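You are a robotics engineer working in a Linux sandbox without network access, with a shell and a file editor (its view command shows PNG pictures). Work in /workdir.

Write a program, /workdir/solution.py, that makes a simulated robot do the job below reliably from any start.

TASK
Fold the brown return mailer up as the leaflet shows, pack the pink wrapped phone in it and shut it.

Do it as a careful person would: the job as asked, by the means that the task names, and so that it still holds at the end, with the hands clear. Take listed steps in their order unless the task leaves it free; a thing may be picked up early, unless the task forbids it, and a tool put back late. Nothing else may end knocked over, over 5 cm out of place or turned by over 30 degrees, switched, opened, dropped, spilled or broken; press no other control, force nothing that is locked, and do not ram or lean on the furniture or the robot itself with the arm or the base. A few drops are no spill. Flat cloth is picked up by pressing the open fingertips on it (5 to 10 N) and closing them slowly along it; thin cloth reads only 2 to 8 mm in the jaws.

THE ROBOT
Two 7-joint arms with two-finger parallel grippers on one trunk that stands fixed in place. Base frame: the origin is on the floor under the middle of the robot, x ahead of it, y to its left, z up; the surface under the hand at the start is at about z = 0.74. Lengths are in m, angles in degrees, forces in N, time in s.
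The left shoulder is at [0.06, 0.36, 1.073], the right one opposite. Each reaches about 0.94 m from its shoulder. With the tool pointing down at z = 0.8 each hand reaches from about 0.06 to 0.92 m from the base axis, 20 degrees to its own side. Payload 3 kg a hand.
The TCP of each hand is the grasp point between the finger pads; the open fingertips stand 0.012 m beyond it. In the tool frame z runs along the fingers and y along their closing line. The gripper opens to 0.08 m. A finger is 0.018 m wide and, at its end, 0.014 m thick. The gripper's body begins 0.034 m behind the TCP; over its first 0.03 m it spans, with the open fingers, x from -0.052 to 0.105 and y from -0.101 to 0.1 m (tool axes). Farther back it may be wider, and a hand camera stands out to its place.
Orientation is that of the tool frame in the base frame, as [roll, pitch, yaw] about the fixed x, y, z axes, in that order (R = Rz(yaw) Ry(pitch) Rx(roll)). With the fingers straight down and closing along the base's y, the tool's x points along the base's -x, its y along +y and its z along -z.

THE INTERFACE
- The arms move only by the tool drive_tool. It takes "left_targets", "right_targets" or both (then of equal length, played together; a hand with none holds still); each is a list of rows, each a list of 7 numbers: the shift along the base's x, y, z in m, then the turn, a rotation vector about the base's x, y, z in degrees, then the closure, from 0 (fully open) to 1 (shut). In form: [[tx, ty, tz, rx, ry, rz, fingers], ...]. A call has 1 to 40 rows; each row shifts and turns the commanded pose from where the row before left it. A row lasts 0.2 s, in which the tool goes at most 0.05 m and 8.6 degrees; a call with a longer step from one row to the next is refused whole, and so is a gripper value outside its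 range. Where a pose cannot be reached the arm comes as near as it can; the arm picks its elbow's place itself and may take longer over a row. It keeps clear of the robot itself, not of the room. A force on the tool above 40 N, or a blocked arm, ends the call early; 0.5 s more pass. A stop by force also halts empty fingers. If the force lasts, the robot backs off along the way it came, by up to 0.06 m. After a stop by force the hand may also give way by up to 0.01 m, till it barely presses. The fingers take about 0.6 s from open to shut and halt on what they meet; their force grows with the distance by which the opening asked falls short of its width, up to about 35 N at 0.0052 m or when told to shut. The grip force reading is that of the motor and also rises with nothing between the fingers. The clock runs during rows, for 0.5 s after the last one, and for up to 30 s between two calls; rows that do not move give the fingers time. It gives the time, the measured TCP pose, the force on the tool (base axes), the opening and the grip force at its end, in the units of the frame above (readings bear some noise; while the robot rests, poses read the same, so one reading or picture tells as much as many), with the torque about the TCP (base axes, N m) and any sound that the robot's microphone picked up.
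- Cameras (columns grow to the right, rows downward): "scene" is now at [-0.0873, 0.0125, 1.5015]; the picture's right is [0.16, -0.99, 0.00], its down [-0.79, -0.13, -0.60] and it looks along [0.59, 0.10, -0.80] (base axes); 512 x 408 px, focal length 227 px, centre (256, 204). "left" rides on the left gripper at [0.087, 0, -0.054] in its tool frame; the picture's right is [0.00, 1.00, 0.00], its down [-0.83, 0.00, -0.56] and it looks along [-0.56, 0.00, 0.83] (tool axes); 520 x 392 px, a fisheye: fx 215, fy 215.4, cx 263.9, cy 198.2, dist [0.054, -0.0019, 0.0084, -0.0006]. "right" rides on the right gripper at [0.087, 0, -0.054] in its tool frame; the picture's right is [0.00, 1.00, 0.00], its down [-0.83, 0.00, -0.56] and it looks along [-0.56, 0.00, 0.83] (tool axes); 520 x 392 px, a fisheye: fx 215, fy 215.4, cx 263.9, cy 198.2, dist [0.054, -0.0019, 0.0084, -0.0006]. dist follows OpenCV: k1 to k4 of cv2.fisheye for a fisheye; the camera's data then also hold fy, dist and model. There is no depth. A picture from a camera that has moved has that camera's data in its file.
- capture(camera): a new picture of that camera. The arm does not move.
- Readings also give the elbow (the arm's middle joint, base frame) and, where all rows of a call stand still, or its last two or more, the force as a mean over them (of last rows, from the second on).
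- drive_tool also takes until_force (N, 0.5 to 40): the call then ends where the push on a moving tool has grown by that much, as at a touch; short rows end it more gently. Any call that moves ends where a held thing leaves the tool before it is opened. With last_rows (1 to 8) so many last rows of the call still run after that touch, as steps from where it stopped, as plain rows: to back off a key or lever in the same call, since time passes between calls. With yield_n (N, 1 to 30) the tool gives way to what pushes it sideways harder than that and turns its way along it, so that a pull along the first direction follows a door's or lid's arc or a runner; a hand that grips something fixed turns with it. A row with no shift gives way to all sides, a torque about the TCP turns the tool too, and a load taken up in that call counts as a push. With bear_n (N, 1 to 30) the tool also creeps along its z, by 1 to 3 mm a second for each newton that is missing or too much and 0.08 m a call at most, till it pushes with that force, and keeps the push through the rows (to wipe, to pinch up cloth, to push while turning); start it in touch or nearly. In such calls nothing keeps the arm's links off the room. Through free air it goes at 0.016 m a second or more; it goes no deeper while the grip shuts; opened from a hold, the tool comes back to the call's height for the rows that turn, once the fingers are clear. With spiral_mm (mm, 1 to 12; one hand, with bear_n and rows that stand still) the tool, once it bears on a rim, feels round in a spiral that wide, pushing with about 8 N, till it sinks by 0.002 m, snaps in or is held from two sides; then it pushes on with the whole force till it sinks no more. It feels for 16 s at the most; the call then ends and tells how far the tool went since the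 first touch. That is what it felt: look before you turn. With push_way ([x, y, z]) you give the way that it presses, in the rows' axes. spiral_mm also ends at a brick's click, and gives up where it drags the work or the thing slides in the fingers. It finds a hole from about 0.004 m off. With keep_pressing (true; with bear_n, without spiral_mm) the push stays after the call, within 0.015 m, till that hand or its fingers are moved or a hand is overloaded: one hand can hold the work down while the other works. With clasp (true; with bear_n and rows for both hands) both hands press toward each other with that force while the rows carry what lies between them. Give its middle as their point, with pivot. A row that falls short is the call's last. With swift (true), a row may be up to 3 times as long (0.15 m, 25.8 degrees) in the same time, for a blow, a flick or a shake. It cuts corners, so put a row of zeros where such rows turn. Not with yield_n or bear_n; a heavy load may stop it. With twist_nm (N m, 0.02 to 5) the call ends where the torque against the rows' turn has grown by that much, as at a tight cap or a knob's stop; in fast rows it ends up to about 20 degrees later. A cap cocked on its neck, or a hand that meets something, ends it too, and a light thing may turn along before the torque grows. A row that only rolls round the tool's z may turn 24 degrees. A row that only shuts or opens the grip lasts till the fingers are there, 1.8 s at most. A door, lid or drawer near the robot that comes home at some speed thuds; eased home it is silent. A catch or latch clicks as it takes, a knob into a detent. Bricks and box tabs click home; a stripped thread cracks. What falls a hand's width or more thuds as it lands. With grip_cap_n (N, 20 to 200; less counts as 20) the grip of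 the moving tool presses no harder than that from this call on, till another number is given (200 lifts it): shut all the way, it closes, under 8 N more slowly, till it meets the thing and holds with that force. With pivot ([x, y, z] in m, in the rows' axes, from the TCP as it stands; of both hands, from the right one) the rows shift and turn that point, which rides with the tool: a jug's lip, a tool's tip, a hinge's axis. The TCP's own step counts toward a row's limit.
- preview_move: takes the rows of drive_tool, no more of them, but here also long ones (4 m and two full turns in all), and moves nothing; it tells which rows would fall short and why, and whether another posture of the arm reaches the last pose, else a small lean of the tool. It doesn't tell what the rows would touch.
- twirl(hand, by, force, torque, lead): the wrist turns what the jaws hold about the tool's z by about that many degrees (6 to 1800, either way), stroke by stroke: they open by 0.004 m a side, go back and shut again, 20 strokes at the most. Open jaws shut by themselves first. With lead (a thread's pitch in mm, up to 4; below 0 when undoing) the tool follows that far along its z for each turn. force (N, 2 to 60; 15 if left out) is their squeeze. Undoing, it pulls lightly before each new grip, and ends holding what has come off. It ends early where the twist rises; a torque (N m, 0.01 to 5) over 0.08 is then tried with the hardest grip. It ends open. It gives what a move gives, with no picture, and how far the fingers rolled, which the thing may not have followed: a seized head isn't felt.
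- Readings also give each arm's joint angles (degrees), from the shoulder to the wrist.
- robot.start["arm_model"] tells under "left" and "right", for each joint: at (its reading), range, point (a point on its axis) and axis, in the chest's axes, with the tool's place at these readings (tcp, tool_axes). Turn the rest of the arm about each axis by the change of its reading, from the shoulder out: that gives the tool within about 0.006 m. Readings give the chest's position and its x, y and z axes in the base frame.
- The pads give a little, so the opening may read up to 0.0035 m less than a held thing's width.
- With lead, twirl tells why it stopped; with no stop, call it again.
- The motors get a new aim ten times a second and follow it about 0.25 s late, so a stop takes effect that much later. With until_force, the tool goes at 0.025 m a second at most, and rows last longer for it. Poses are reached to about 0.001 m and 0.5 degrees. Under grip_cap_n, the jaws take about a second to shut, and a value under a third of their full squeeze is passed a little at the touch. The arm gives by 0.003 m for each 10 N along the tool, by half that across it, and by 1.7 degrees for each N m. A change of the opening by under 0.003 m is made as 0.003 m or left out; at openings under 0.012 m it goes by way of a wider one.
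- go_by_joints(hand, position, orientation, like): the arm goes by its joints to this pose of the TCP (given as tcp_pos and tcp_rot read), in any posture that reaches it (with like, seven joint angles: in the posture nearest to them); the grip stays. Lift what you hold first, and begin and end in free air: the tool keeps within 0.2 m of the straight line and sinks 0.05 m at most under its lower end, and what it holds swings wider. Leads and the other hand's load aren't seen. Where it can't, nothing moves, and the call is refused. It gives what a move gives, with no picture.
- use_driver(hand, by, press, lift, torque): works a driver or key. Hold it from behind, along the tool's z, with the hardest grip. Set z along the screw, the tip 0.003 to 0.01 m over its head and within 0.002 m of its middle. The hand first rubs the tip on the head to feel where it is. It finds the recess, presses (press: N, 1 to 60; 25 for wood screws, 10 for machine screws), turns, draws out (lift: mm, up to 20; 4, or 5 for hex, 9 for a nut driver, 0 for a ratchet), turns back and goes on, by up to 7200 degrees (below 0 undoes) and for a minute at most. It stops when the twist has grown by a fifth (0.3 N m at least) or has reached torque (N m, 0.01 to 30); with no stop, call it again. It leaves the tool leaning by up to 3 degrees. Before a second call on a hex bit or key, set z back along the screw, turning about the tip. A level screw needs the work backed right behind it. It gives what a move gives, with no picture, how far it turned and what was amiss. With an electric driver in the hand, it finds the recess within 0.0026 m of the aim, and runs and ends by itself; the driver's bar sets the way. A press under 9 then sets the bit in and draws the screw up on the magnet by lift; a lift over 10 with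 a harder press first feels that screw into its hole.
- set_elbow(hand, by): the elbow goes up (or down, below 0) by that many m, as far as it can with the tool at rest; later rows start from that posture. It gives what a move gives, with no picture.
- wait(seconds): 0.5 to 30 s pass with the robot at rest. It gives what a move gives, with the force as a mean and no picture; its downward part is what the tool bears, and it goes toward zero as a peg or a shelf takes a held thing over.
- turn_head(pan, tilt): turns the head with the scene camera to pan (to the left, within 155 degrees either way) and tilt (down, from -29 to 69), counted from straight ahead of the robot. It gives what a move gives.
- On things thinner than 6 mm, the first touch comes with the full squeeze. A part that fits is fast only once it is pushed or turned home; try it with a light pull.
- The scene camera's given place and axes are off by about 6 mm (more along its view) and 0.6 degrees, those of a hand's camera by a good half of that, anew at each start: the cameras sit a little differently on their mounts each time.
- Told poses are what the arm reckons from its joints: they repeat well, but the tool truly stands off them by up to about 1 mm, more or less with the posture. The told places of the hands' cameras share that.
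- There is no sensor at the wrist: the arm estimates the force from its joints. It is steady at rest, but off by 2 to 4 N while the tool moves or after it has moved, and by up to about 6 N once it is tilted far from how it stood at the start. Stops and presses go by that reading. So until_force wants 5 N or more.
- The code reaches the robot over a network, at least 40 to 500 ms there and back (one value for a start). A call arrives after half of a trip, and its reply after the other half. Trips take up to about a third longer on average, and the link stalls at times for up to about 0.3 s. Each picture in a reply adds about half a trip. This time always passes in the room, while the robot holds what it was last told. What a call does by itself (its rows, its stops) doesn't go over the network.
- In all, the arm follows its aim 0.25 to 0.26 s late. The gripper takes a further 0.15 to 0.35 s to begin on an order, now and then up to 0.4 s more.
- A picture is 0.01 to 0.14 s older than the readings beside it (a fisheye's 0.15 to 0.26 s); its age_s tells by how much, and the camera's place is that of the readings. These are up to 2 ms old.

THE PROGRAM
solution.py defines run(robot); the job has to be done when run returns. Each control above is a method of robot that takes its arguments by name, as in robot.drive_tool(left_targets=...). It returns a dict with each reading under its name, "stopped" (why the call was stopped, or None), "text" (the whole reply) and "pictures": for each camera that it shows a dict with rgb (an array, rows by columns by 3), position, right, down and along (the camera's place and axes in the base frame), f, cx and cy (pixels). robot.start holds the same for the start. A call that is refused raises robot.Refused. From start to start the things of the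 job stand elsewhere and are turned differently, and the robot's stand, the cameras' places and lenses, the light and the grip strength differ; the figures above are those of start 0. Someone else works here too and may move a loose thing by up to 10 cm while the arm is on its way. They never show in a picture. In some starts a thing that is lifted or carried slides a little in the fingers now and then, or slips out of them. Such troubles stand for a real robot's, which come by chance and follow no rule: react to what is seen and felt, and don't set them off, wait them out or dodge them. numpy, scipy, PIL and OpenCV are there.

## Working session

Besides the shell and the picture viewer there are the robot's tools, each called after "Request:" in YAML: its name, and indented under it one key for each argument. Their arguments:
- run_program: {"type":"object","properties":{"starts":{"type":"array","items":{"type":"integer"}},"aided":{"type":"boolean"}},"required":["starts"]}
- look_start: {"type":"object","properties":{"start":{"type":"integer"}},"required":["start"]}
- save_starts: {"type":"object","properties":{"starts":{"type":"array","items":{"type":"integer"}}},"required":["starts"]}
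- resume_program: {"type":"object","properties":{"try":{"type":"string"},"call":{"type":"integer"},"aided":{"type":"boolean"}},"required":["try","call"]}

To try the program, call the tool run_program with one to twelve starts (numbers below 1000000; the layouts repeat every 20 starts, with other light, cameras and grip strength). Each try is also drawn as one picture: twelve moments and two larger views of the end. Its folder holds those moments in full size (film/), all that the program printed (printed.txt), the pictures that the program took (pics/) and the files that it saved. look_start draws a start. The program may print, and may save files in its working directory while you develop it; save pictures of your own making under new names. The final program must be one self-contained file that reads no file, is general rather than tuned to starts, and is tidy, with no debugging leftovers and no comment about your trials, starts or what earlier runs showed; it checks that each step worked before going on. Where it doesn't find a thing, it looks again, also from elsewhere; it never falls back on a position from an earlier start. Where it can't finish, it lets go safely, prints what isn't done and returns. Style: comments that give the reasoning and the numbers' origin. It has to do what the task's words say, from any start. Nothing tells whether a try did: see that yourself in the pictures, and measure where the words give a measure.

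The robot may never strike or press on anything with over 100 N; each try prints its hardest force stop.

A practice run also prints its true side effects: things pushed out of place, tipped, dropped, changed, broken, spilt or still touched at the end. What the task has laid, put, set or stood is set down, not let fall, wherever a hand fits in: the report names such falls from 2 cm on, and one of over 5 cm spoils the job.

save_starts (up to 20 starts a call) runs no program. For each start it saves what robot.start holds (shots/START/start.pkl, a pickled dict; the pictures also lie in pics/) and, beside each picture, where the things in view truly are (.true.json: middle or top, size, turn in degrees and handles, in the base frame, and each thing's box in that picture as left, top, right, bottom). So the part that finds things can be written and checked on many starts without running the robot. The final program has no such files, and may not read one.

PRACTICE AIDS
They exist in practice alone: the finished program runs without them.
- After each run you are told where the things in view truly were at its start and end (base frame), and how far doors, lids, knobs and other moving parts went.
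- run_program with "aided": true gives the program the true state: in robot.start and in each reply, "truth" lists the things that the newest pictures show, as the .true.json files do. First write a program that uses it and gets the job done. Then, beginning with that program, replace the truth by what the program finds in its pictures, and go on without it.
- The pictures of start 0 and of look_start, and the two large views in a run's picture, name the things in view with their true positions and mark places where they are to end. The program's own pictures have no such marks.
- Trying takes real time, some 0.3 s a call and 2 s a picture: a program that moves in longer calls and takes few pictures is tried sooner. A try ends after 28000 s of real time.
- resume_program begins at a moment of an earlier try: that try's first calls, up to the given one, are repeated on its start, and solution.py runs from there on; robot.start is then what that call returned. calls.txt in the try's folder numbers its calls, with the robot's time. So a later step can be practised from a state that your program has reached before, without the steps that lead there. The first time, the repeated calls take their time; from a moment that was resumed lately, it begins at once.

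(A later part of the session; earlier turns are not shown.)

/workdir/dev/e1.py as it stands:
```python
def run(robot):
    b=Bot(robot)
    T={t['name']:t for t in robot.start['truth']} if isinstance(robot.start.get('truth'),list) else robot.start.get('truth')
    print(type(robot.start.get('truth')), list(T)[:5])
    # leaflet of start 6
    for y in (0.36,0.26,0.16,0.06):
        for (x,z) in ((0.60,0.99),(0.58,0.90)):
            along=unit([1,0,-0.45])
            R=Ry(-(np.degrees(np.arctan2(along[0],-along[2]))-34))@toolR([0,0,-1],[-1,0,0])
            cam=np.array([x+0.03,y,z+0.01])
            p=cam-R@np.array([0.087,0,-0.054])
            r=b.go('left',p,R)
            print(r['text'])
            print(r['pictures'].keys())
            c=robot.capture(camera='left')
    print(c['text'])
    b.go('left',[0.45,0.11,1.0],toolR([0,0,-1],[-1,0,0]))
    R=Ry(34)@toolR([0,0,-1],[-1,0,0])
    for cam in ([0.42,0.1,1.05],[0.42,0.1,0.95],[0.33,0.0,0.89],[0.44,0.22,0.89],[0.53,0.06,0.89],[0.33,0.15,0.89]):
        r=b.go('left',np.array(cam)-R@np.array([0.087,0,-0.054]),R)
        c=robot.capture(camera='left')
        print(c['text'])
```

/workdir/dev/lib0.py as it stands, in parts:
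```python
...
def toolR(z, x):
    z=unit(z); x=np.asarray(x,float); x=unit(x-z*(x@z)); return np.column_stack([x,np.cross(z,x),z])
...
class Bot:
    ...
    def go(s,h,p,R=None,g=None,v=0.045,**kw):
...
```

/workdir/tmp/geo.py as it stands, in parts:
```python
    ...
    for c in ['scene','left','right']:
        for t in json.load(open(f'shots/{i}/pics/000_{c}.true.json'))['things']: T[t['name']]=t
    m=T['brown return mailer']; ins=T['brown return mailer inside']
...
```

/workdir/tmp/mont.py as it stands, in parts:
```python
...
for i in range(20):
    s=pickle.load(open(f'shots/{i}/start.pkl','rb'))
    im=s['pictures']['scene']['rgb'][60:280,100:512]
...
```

Request:
run_program:
  starts: [6]
  aided: true

```text
start 6: the program ran to its end; ended at 27 s after 29 calls; force stops 0; side effects: none; picture: runs/002_start6/film.png
truly, at the start (base frame, m): brown return mailer middle [0.395, 0.112, 0.741], turned -115.0 degrees; pink wrapped phone middle [0.407, -0.13, 0.751], turned 29.0 degrees; brown return mailer inside top [0.399, 0.11, 0.743], turned -115.0 degrees; leaflet middle [0.776, 0.212, 0.873], turned -90.0 degrees; brown return mailer left inner wall middle [0.465, 0.263, 0.741], turned to 0.0 degrees (shut 90.0, open 0.0); tape dispenser middle [0.81, -0.18, 0.776], turned -98.0 degrees; brown return mailer left wall top middle [0.454, 0.24, 0.741], turned to 0.0 degrees (shut 90.0, open 0.0); brown return mailer left back ear middle [0.508, 0.183, 0.741], turned to 0.0 degrees (shut 90.0, open 0.0); brown return mailer tuck flap middle [0.591, 0.021, 0.741], turned to -0.0 degrees (shut 90.0, open 0.0); brown return mailer left outer wall middle [0.444, 0.217, 0.741], turned to -0.0 degrees (shut 90.0, open 0.0);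 brown return mailer left lid wing middle [0.571, 0.138, 0.741], turned to 0.0 degrees (shut 90.0, open 0.0); magnifying glass middle [0.76, 0.51, 0.749], turned -173.0 degrees; brown return mailer right lid wing middle [0.489, -0.039, 0.741], turned to 0.0 degrees (shut 90.0, open 0.0); brown return mailer left front ear middle [0.376, 0.244, 0.741], turned to -0.0 degrees (shut 90.0, open 0.0); brown return mailer lid middle [0.528, 0.05, 0.741], turned to -0.0 degrees (shut 90.0, open 0.0); red front shell middle [0.464, -0.268, 0.751], turned -90.0 degrees
truly, at the end (base frame, m): brown return mailer middle [0.395, 0.112, 0.741], turned -115.0 degrees; pink wrapped phone middle [0.407, -0.13, 0.751], turned 29.0 degrees; brown return mailer inside top [0.399, 0.11, 0.743], turned -115.0 degrees; brown return mailer front wall middle [0.328, 0.142, 0.741], turned to 0.0 degrees (shut 90.0, open 0.0); brown return mailer left front ear middle [0.376, 0.244, 0.741], turned to -0.0 degrees (shut 90.0, open 0.0); brown return mailer left outer wall middle [0.444, 0.217, 0.741], turned to -0.0 degrees (shut 90.0, open 0.0); brown return mailer back wall middle [0.463, 0.081, 0.741], turned to -0.0 degrees (shut 90.0, open 0.0); brown return mailer left wall top middle [0.454, 0.24, 0.741], turned to 0.0 degrees (shut 90.0, open 0.0); brown return mailer right front ear middle [0.282, 0.04, 0.741], turned to -0.0 degrees (shut 90.0, open 0.0); brown return mailer left back ear middle [0.508, 0.183, 0.741], turned to 0.0 degrees (shut 90.0, open 0.0); brown return mailer right outer wall middle [0.347, 0.006, 0.741], turned to -0.0 degrees (shut 90.0, open 0.0); brown return mailer left inner wall middle [0.465, 0.263, 0.741], turned to 0.0 degrees (shut 90.0, open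 0.0); brown return mailer right wall top middle [0.336, -0.017, 0.741], turned to 0.0 degrees (shut 90.0, open 0.0); brown return mailer right back ear middle [0.414, -0.02, 0.741], turned to 0.0 degrees (shut 90.0, open 0.0); brown return mailer lid middle [0.528, 0.05, 0.741], turned to -0.0 degrees (shut 90.0, open 0.0); brown return mailer right inner wall middle [0.325, -0.04, 0.741], turned to 0.0 degrees (shut 90.0, open 0.0)
truly, parts that move: brown return mailer left inner wall turns from 90 (shut) to 0 (open) degrees: 0 at the start, 0 to 0 on the way, 0 at the end; brown return mailer left wall top turns from 90 (shut) to 0 (open) degrees: 0 at the start, 0 to 0 on the way, 0 at the end; brown return mailer left back ear turns from 90 (shut) to 0 (open) degrees: 0 at the start, 0 to 0 on the way, 0 at the end; brown return mailer tuck flap turns from 90 (shut) to 0 (open) degrees: -0 at the start, -0 to -0 on the way, -0 at the end; brown return mailer left outer wall turns from 90 (shut) to 0 (open) degrees: -0 at the start, -0 to -0 on the way, -0 at the end; brown return mailer left lid wing turns from 90 (shut) to 0 (open) degrees: 0 at the start, 0 to 0 on the way, 0 at the end; brown return mailer right lid wing turns from 90 (shut) to 0 (open) degrees: 0 at the start, 0 to 0 on the way, 0 at the end; brown return mailer left front ear turns from 90 (shut) to 0 (open) degrees: -0 at the start, -0 to -0 on the way, -0 at the end
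_tcp_pos: [0.7118, 0.1593, 0.9095]
left_tcp_rot: [-179.7, 31.9, -179.8]
left_ft_force: [2.0, -1.6, -1.0]
left_wrist_torque: [0.21, -0.09, 0.17]
left_gripper_width: 0.08
left_grasp_force: 0.1
left_joint angles: [37.7, 29.2, -21.6, 118.4, -8.7, 4.2, 30.1]
left_elbow: [0.253, 0.2489, 1.312]
right_tcp_pos: [0.6678, -0.1178, 1.0754]
right_tcp_rot: [-180.0, 0.0, 180.0]
right_ft_force: [-1.1, -0.2, 0.4]
right_wrist_torque: [-0.02, -0.11, -0.04]
right_gripper_width: 0.08
right_grasp_force: 0.1
right_joint angles: [17.4, 18.6, 5.1, 92.9, -1.7, 68.5, 22.8]
right_elbow: [0.2279, -0.3, 1.3461]
left joints allow a turn about the tool's z of: [280.0, -140.0]
chest position: [-0.0001, -0.0001, 1.073]
chest axes: [[1.0, 0.0, 0.0002], [0.0, 1.0, 0.0], [-0.0002, 0.0, 1.0]]
head pan, tilt: [3.1, 56.9]
dict_keys([])
t: 9.4
left_tcp_pos: [0.7329, 0.0601, 0.9993]
left_tcp_rot: [179.8, 31.6, -179.8]
left_ft_force: [1.2, -2.7, -1.3]
left_wrist_torque: [0.29, -0.11, 0.05]
left_gripper_width: 0.08
left_grasp_force: 0.0
left_joint angles: [46.2, 28.1, -23.6, 103.5, -9.4, 22.4, 35.8]
left_elbow: [0.2331, 0.2271, 1.3159]
right_tcp_pos: [0.6681, -0.1177, 1.0752]
right_tcp_rot: [-180.0, 0.0, 180.0]
right_ft_force: [-0.4, -0.3, -0.6]
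right_wrist_torque: [-0.01, -0.11, -0.06]
right_gripper_width: 0.08
right_grasp_force: 0.0
right_joint angles: [17.4, 18.6, 5.1, 92.9, -1.7, 68.5, 22.8]
right_elbow: [0.2289, -0.3002, 1.3459]
left joints allow a turn about the tool's z of: [270.0, -120.0]
chest position: [0.0002, -0.0, 1.073]
chest axes: [[1.0, 0.0, -0.0002], [0.0, 1.0, -0.0001], [0.0002, 0.0001, 1.0]]
head pan, tilt: [3.1, 56.9]
dict_keys([])
t: 10.7
left_tcp_pos: [0.7127, 0.0603, 0.911]
left_tcp_rot: [-179.9, 31.9, 179.8]
left_ft_force: [3.3, -2.6, 1.1]
left_wrist_torque: [0.39, 0.26, 0.25]
left_gripper_width: 0.08
left_grasp_force: 0.1
left_joint angles: [47.4, 34.5, -24.2, 109.0, -10.2, 10.9, 39.8]
left_elbow: [0.248, 0.205, 1.2909]
right_tcp_pos: [0.6679, -0.1177, 1.0753]
right_tcp_rot: [-180.0, 0.0, 180.0]
right_ft_force: [-0.3, -0.5, -0.6]
right_wrist_torque: [-0.01, -0.04, -0.04]
right_gripper_width: 0.08
right_grasp_force: 0.0
right_joint angles: [17.4, 18.6, 5.1, 92.9, -1.7, 68.5, 22.8]
right_elbow: [0.2289, -0.3002, 1.3459]
left joints allow a turn about the tool's z of: [280.0, -130.0]
chest position: [0.0, -0.0, 1.073]
chest axes: [[1.0, 0.0, 0.0001], [0.0, 1.0, -0.0001], [-0.0001, 0.0001, 1.0]]
head pan, tilt: [3.1, 56.9]
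dict_keys([])
taken
taken
taken
taken
taken
taken
taken
```

```bash
cd /workdir; ls runs/002_start6 runs/002_start6/*/; head -30 runs/002_start6/printed.txt; cat runs/002_start6/calls.txt | head -5
```

```text
runs/002_start6:
calls.txt
film
film.png
pics
printed.txt
solution.py

runs/002_start6/film/:
00_0s.png
01_0s.png
02_5s.png
03_5s.png
04_11s.png
05_11s.png
06_17s.png
07_17s.png
08_24s.png
09_24s.png
10_27s.png
11_27s.png

runs/002_start6/pics/:
000_left.json
000_left.png
000_right.json
000_right.png
000_scene.json
000_scene.png
002_left.json
002_left.png
004_left.json
004_left.png
006_left.json
006_left.png
009_left.json
009_left.png
011_left.json
011_left.png
013_left.json
013_left.png
015_left.json
015_left.png
018_left.json
018_left.png
021_left.json
021_left.png
024_left.json
024_left.png
026_left.json
026_left.png
028_left.json
028_left.png
031_left.json
031_left.png
033_left.json
033_left.png
<class 'list'> ['brown return mailer', 'pink wrapped phone', 'brown return mailer inside', 'leaflet', 'brown return mailer left inner wall']
t: 1.4
left_tcp_pos: [0.7318, 0.3593, 1.0011]
left_tcp_rot: [-179.9, 31.5, -180.0]
left_ft_force: [1.3, -1.4, -0.3]
left_wrist_torque: [0.22, -0.07, 0.19]
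left_gripper_width: 0.08
left_grasp_force: 0.0
left_joint angles: [0.4, 15.8, -0.3, 120.9, 0.8, 11.9, -0.6]
left_elbow: [0.2252, 0.3589, 1.3549]
right_tcp_pos: [0.6676, -0.1179, 1.0756]
right_tcp_rot: [-180.0, 0.1, 180.0]
right_ft_force: [-1.2, 0.6, 0.0]
right_wrist_torque: [-0.03, -0.12, -0.03]
right_gripper_width: 0.08
right_grasp_force: 0.1
right_joint angles: [17.4, 18.6, 5.1, 92.9, -1.7, 68.5, 22.8]
right_elbow: [0.2279, -0.3, 1.3457]
left joints allow a turn about the tool's z of: [250.0, -160.0]
chest position: [-0.0002, -0.0002, 1.073]
chest axes: [[1.0, 0.0, 0.0003], [0.0, 1.0, 0.0001], [-0.0003, -0.0001, 1.0]]
head pan, tilt: [3.1, 56.9]
dict_keys([])
t: 2.6
left_tcp_pos: [0.7129, 0.3602, 0.9092]
left_tcp_rot: [-180.0, 32.2, 179.9]
left_ft_force: [0.5, -1.8, 1.0]
left_wrist_torque: [0.28, -0.13, 0.15]
left_gripper_width: 0.08
left_grasp_force: 0.1
1 1.4 s drive_tool
2 1.4 s capture
3 2.6 s drive_tool
4 2.6 s capture
5 4.1 s drive_tool
```

View /workdir/runs/002_start6/film.png

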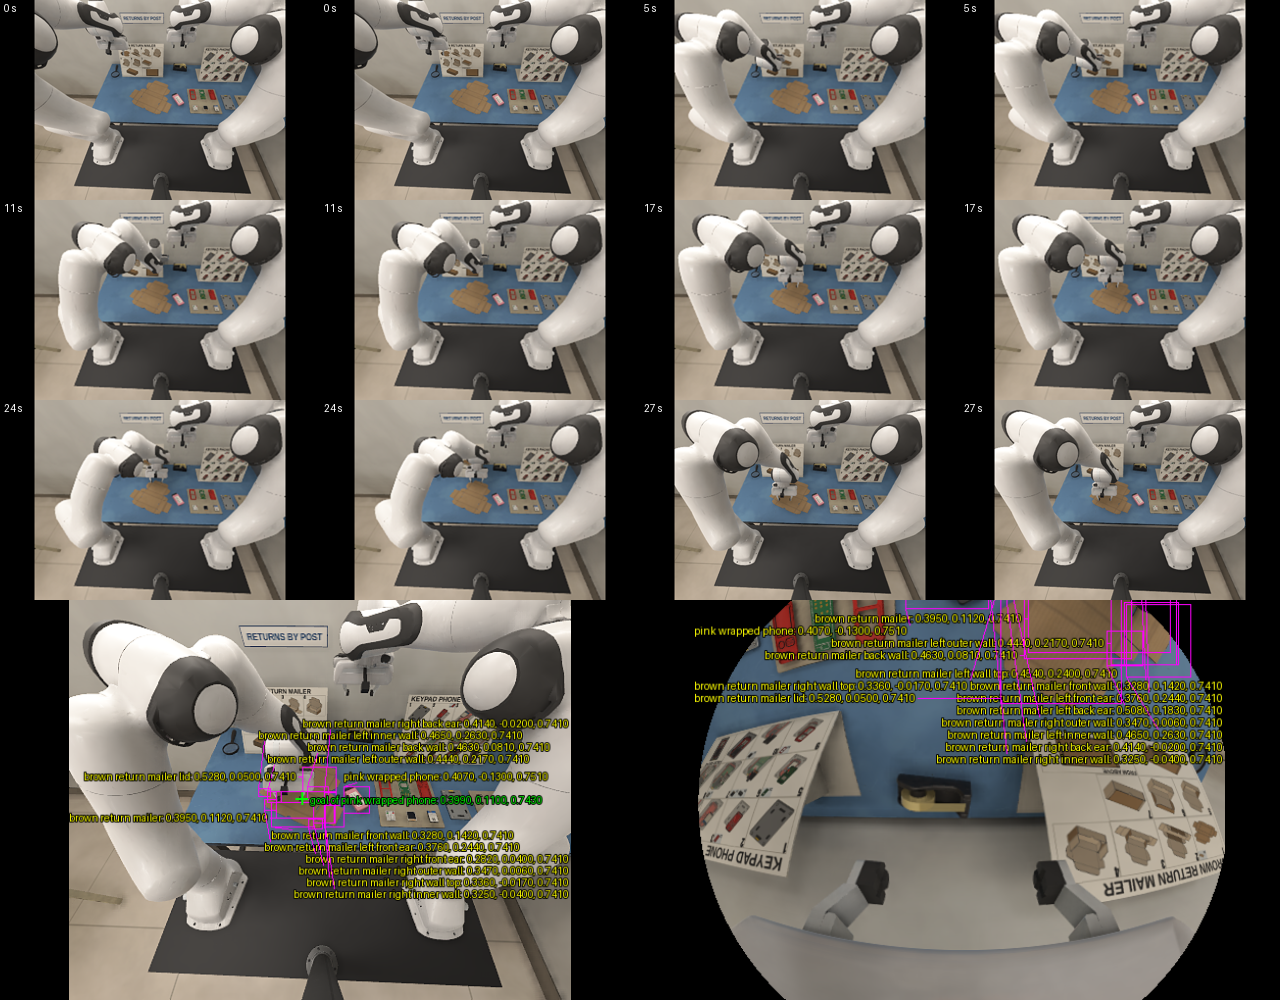

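```bash
cd /workdir; cat > tmp/m.py <<'E'
import sys, cv2, numpy as np
# usage: m.py out cols scale rot files...
out,cols,sc,rot=sys.argv[1],int(sys.argv[2]),float(sys.argv[3]),int(sys.argv[4])
ims=[]
for f in sys.argv[5:]:
    im=cv2.imread(f)
    if rot: im=cv2.rotate(im,cv2.ROTATE_180)
    im=cv2.resize(im,None,fx=sc,fy=sc,interpolation=cv2.INTER_CUBIC if sc>1 else cv2.INTER_AREA)
    cv2.putText(im,f.split('/')[-1][:-4],(3,14),0,0.5,(0,255,255),1)
    ims.append(im)
H=max(i.shape[0] for i in ims); W=max(i.shape[1] for i in ims)
ims=[cv2.copyMakeBorder(i,0,H-i.shape[0],0,W-i.shape[1],0) for i in ims]
while len(ims)%cols: ims.append(np.zeros_like(ims[0]))
cv2.imwrite(out,np.vstack([np.hstack(ims[r:r+cols]) for r in range(0,len(ims),cols)]))
E
P=runs/002_start6/pics; python3 tmp/m.py tmp/a.png 2 1.7 1 $P/002_left.png $P/006_left.png $P/011_left.png $P/015_left.png;  python3 tmp/m.py tmp/b.png 2 1.7 1 $P/004_left.png $P/009_left.png $P/013_left.png $P/018_left.png
```

```text
(no output)
```

View /workdir/tmp/a.png

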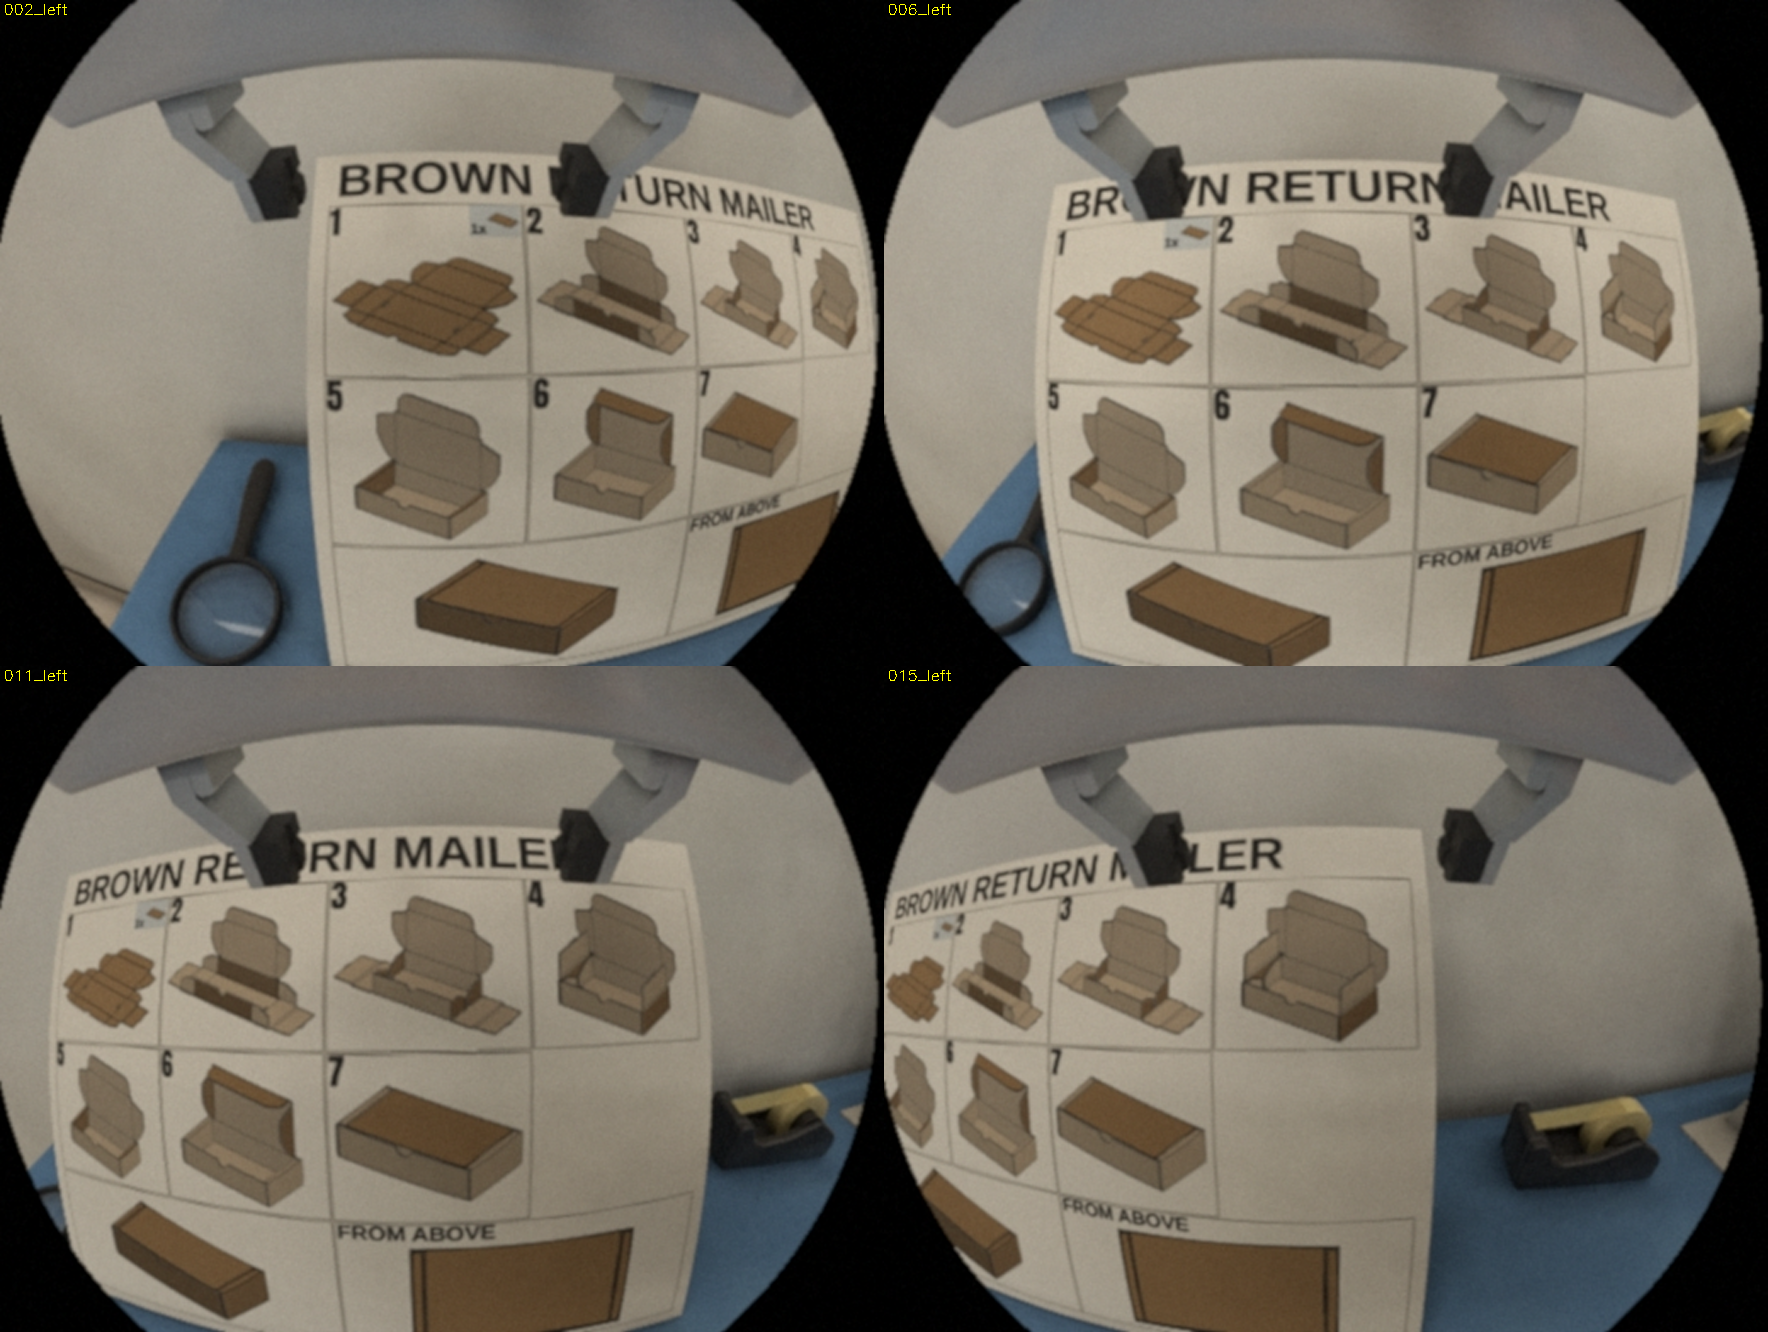

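View /workdir/tmp/b.png

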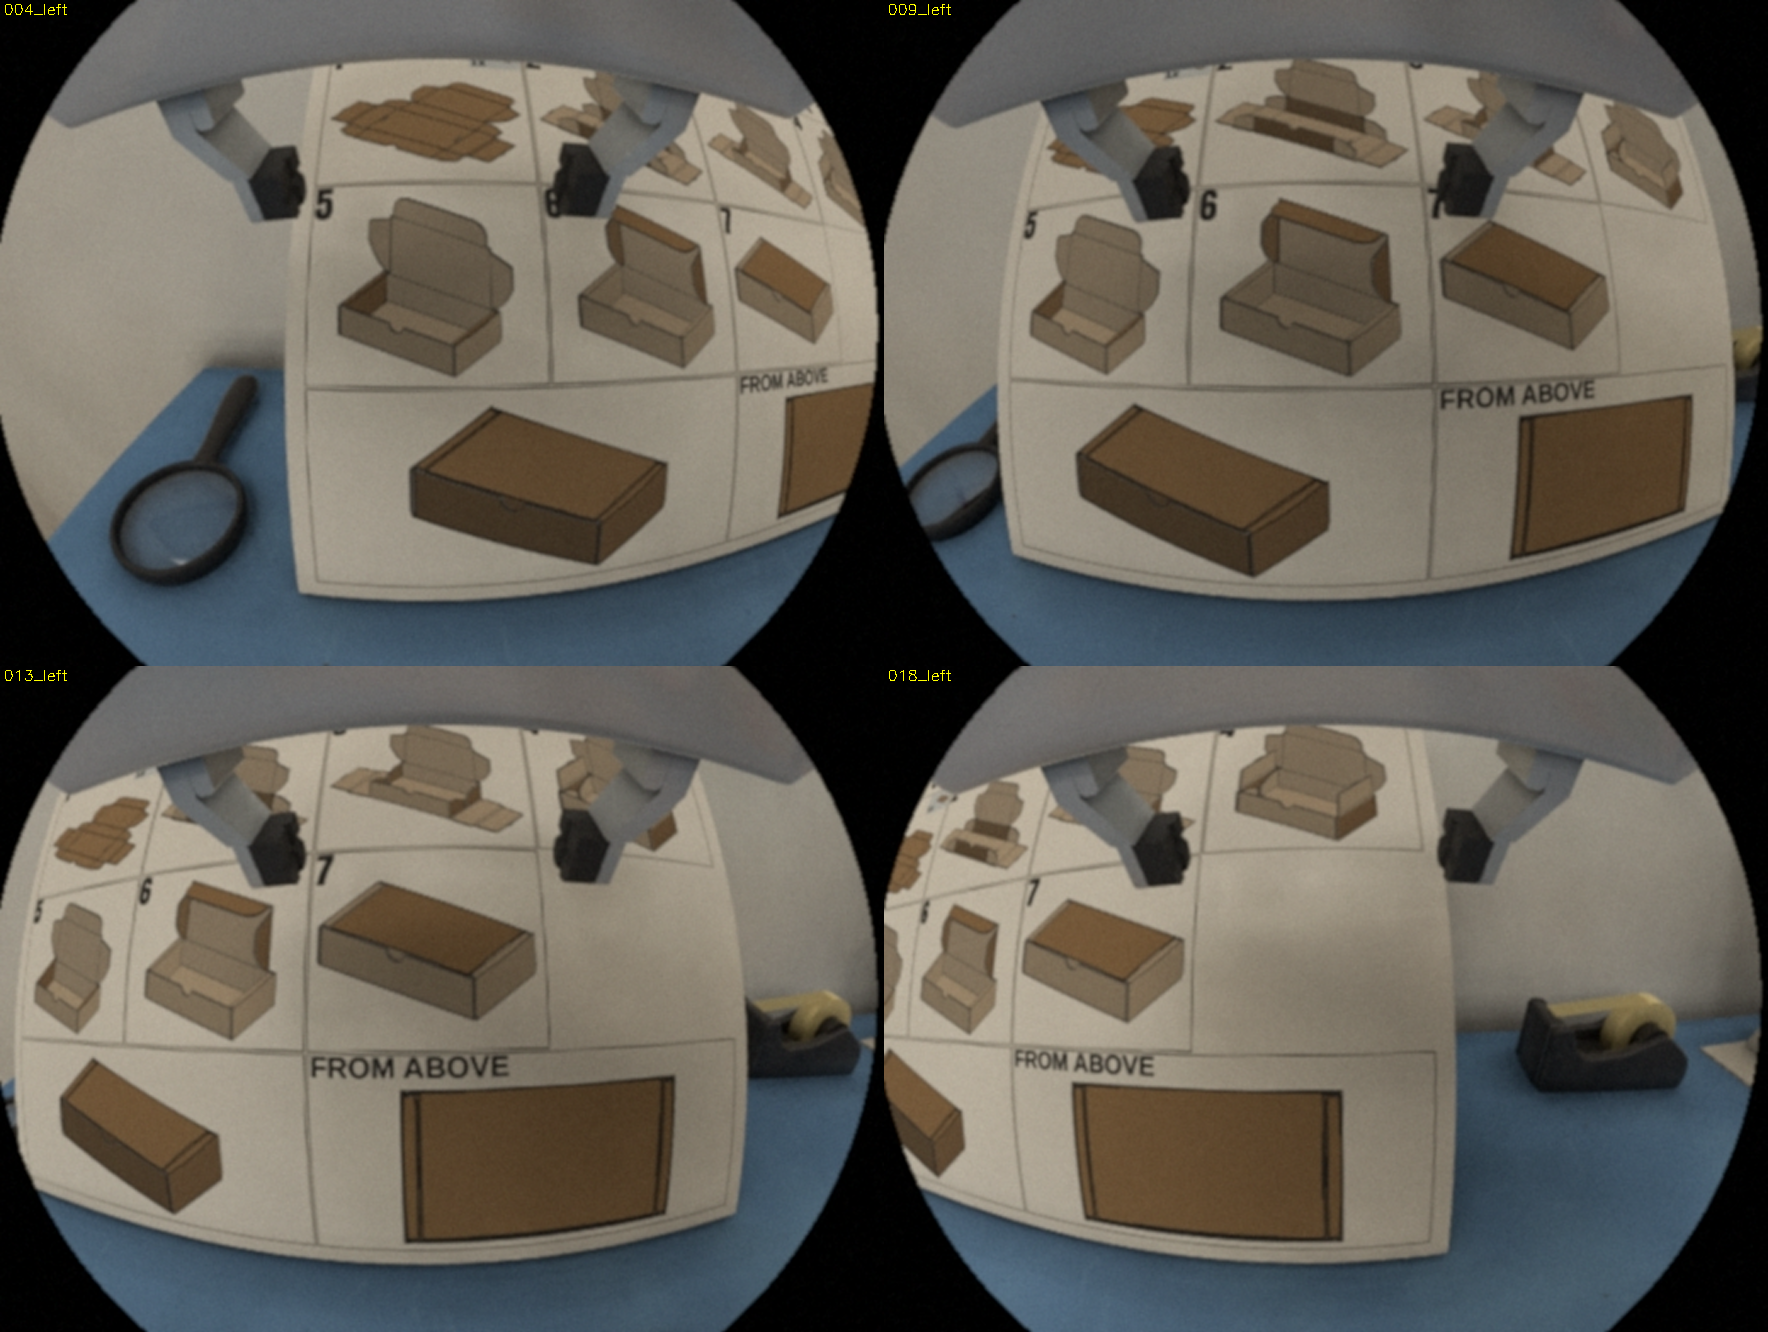

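```bash
cd /workdir; cat > dev/cam.py <<'E'
import numpy as np, cv2, json
def load(f):
    c=json.load(open(f[:-4]+'.json')); c['rgb']=cv2.cvtColor(cv2.imread(f),cv2.COLOR_BGR2RGB); return c
def project(c,P):
    P=np.asarray(P,float); d=P-np.asarray(c['position'])
    x=d@np.asarray(c['right']); y=d@np.asarray(c['down']); z=d@np.asarray(c['along'])
    if c.get('model')=='fisheye':
        r=np.hypot(x,y); th=np.arctan2(r,z); k=c['dist']; t2=th*th
        td=th*(1+t2*(k[0]+t2*(k[1]+t2*(k[2]+t2*k[3])))); s=td/np.maximum(r,1e-9)
        return np.stack([c['f']*x*s+c['cx'],c['fy']*y*s+c['cy']],-1)
    return np.stack([c['f']*x/z+c['cx'],c['f']*y/z+c['cy']],-1)
def ortho(c,o,yaw,xr,yr,res,z):
    a=np.radians(yaw); ex=np.array([np.cos(a),np.sin(a),0]); ey=np.array([-np.sin(a),np.cos(a),0])
    X,Y=np.meshgrid(np.arange(xr[0],xr[1],res),np.arange(yr[1],yr[0],-res))
    P=np.array([o[0],o[1],z])+X[...,None]*ex+Y[...,None]*ey
    uv=project(c,P).astype(np.float32)
    return cv2.remap(c['rgb'],uv[...,0],uv[...,1],cv2.INTER_CUBIC)
E
python3 - <<'E'
import sys; sys.path.insert(0,'dev')
from cam import *
ims=[]
for n in (21,24,26,28,31,33):
    c=load(f'runs/002_start6/pics/{n:03d}_left.png')
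    o=ortho(c,[0.395,0.112],-115,(-0.21,0.21),(-0.12,0.26),0.0007,0.7425)
    ims.append(cv2.cvtColor(o,cv2.COLOR_RGB2BGR))
cv2.imwrite('tmp/a.png',np.vstack([np.hstack(ims[:3]),np.hstack(ims[3:])]))
E
```

```text
(no output)
```

View /workdir/tmp/a.png

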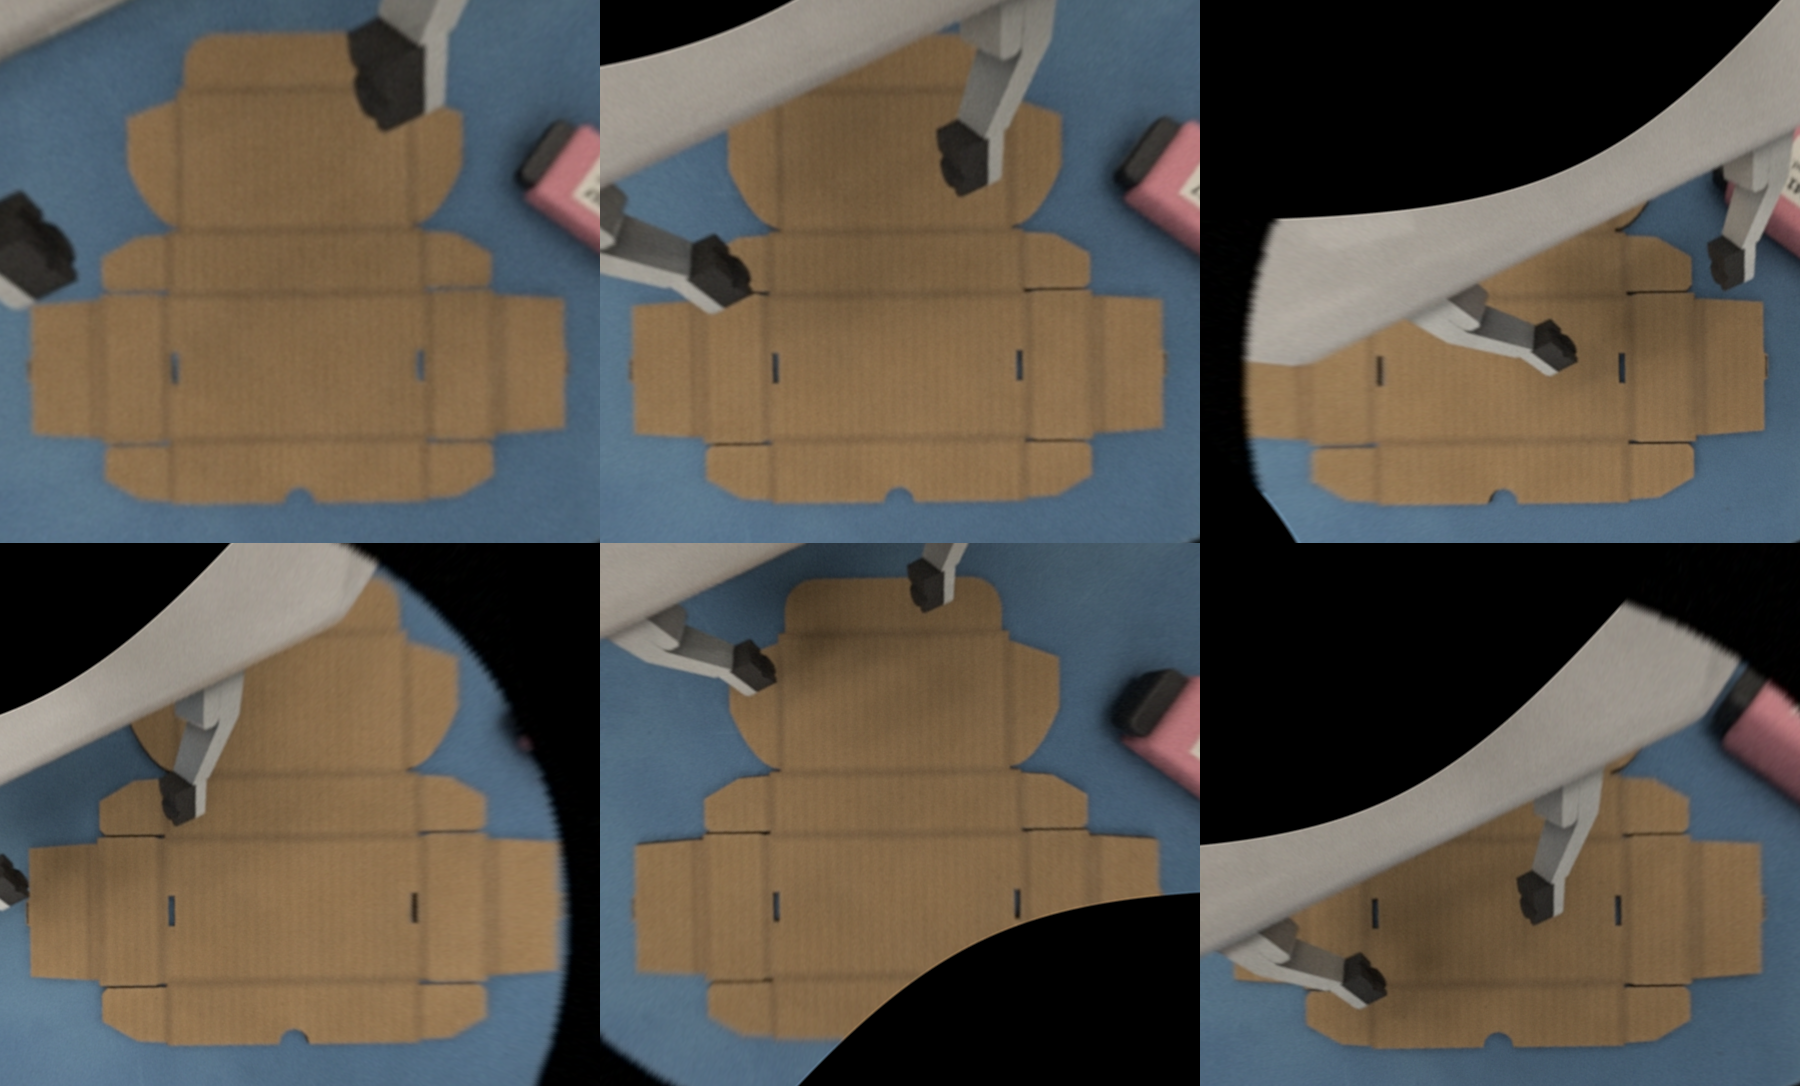

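```bash
cd /workdir; pip list 2>/dev/null | head -40; which gcc g++ cc; python3 - <<'E'
import sys,pickle,json; sys.path.insert(0,'dev')
from cam import *
ims=[]
for i in range(20):
    s=pickle.load(open(f'shots/{i}/start.pkl','rb'))
    c=s['pictures']['scene']
    o=ortho(c,[0,0],-90,(-0.8,0.6),(0.0,1.1),0.004,0.74)
    o=cv2.cvtColor(o,cv2.COLOR_RGB2BGR)
    for x in np.arange(0,1.1,0.1):
        v=int((1.1-x)/0.004); cv2.line(o,(0,v),(8,v),(0,0,255),1)
        for y in np.arange(-0.6,0.81,0.1): cv2.circle(o,(int((0.8-y)/0.004),v),1,(0,255,255) if abs(y)>0.01 else (0,0,255),-1)
    cv2.putText(o,str(i),(10,20),0,0.7,(0,0,255),2)
    ims.append(o)
    T={}
    for c in ['scene','left','right']:
        for t in json.load(open(f'shots/{i}/pics/000_{c}.true.json'))['things']: T[t['name']]=t
    print(i,[(k,T[k]['centre'][:2],T[k]['yaw']) for k in ('red front shell','leaflet') if k in T])
cv2.imwrite('tmp/a.png',np.vstack([np.hstack(ims[r*5:r*5+5]) for r in range(4)]))
E
```

```text
0 [('red front shell', [0.564, -0.268], -90.0)]
1 [('red front shell', [0.564, -0.368], -90.0)]
2 [('red front shell', [0.464, -0.318], -90.0), ('leaflet', [0.726, 0.158], -99.0)]
3 [('red front shell', [0.564, -0.218], -90.0)]
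4 [('red front shell', [0.564, -0.268], -90.0)]
5 [('red front shell', [0.514, -0.368], -90.0)]
6 [('red front shell', [0.464, -0.268], -90.0), ('leaflet', [0.776, 0.212], -90.0)]
7 [('red front shell', [0.514, -0.268], -90.0), ('leaflet', [0.765, 0.195], -97.0)]
8 [('red front shell', [0.564, -0.268], -90.0)]
9 [('red front shell', [0.514, -0.318], -90.0), ('leaflet', [0.801, 0.121], -92.0)]
10 [('leaflet', [0.733, 0.088], -88.0)]
11 [('red front shell', [0.514, -0.368], -90.0)]
12 []
13 [('red front shell', [0.564, -0.318], -90.0)]
14 [('leaflet', [0.706, 0.124], -89.0)]
15 []
16 []
17 [('red front shell', [0.564, -0.318], -90.0)]
18 []
19 [('red front shell', [0.464, -0.318], -90.0), ('leaflet', [0.736, 0.17], -98.0)]which: no gcc in (/usr/local/sbin:/usr/local/bin:/usr/sbin:/usr/bin:/sbin:/bin)
which: no g++ in (/usr/local/sbin:/usr/local/bin:/usr/sbin:/usr/bin:/sbin:/bin)
which: no cc in (/usr/local/sbin:/usr/local/bin:/usr/sbin:/usr/bin:/sbin:/bin)
```

View /workdir/tmp/a.png

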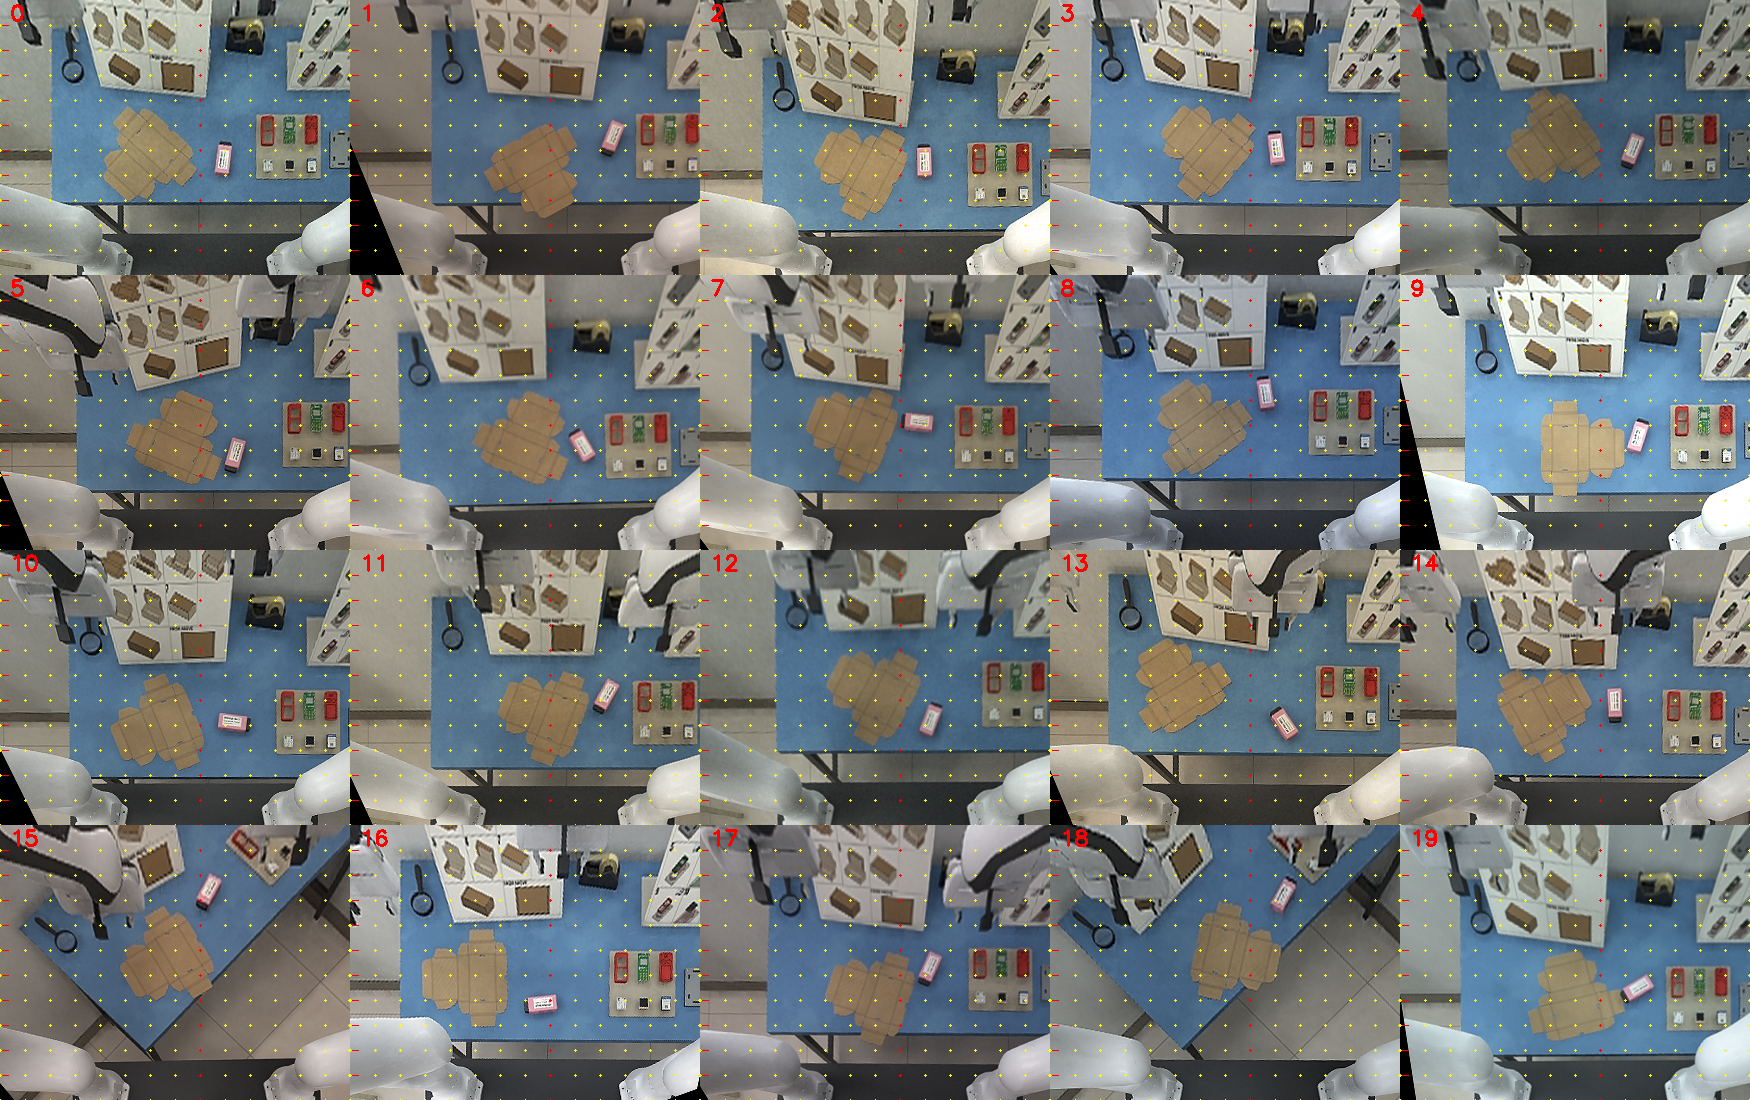

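```bash
cd /workdir; cat > dev/e2.py <<'E'
def st(r,h): return f"t={r['t']} p={r[h+'_tcp_pos']} rot={r[h+'_tcp_rot']} F={r[h+'_ft_force']} w={r[h+'_gripper_width']} g={r[h+'_grasp_force']} stop={r['stopped']}"
def run(robot):
    b=Bot(robot)
    b.go('right',[0.42,-0.1,0.95],toolR([0,0,-1],[0,-1,0]),g=1.0)
    a=np.radians(56)
    R=toolR([0,-np.sin(a),-np.cos(a)],[0,np.cos(a),-np.sin(a)])
    def cam(c):
        b.go('left',np.array(c)-R@np.array([0.087,0,-0.054]),R); print(st(b.last,'left'))
        robot.capture(camera='left')
    cam([0.42,0.14,0.95])
    cam([0.42,0.06,0.945])
    b.go('right',[0.42,-0.1,0.95],g=0.0); b.go('right',[0.42,-0.1,0.95],g=0.0); print(st(b.last,'right'))
    robot.capture(camera='left')
    cam([0.42,0.16,0.95])
    b.go('right',[0.42,-0.1,0.95],toolR([0,0,-1],[-1,0,0]),g=1.0); print(st(b.last,'right'))
    robot.capture(camera='left')
    b.go('right',[0.42,-0.2,0.95],toolR([0,0,-1],[-1,0,0]),g=1.0); print(st(b.last,'right'))
    robot.capture(camera='left')
    b.go('right',[0.42,-0.2,0.95],toolR([0,0,-1],[0,-1,0]),g=1.0); print(st(b.last,'right'))
    robot.capture(camera='left')
    b.go('left',[0.42,0.35,1.0],toolR([0,0,-1],[-1,0,0]))
    b.go('right',[0.27,-0.15,0.77],toolR([0,0,-1],[-1,0,0]),g=1.0); print(st(b.last,'right'))
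    for k in range(14):
        b.last=robot.drive_tool(right_targets=[[0,0,-0.002 if k<8 else -0.001,0,0,0,1],[0,0,0,0,0,0,1],[0,0,0,0,0,0,1]]); print('table',st(b.last,'right'))
    for k in range(3):
        b.last=robot.drive_tool(right_targets=[[0,0,0,0,0,0,1]]*3); print('zero',st(b.last,'right'))
    b.go('right',[0.27,-0.15,0.80])
    b.go('right',[0.358,0.084,0.77]); print(st(b.last,'right'))
    for k in range(12):
        b.last=robot.drive_tool(right_targets=[[0,0,-0.002 if k<6 else -0.001,0,0,0,1],[0,0,0,0,0,0,1],[0,0,0,0,0,0,1]]); print('card',st(b.last,'right'))
    for k in range(4):
        b.last=robot.drive_tool(right_targets=[[0,0.002,0,0,0,0,1]]*10); print('drag',st(b.last,'right'))
    print(b.last['text'])
E
cat dev/lib0.py dev/e2.py > solution.py
```

```text
(no output)
```

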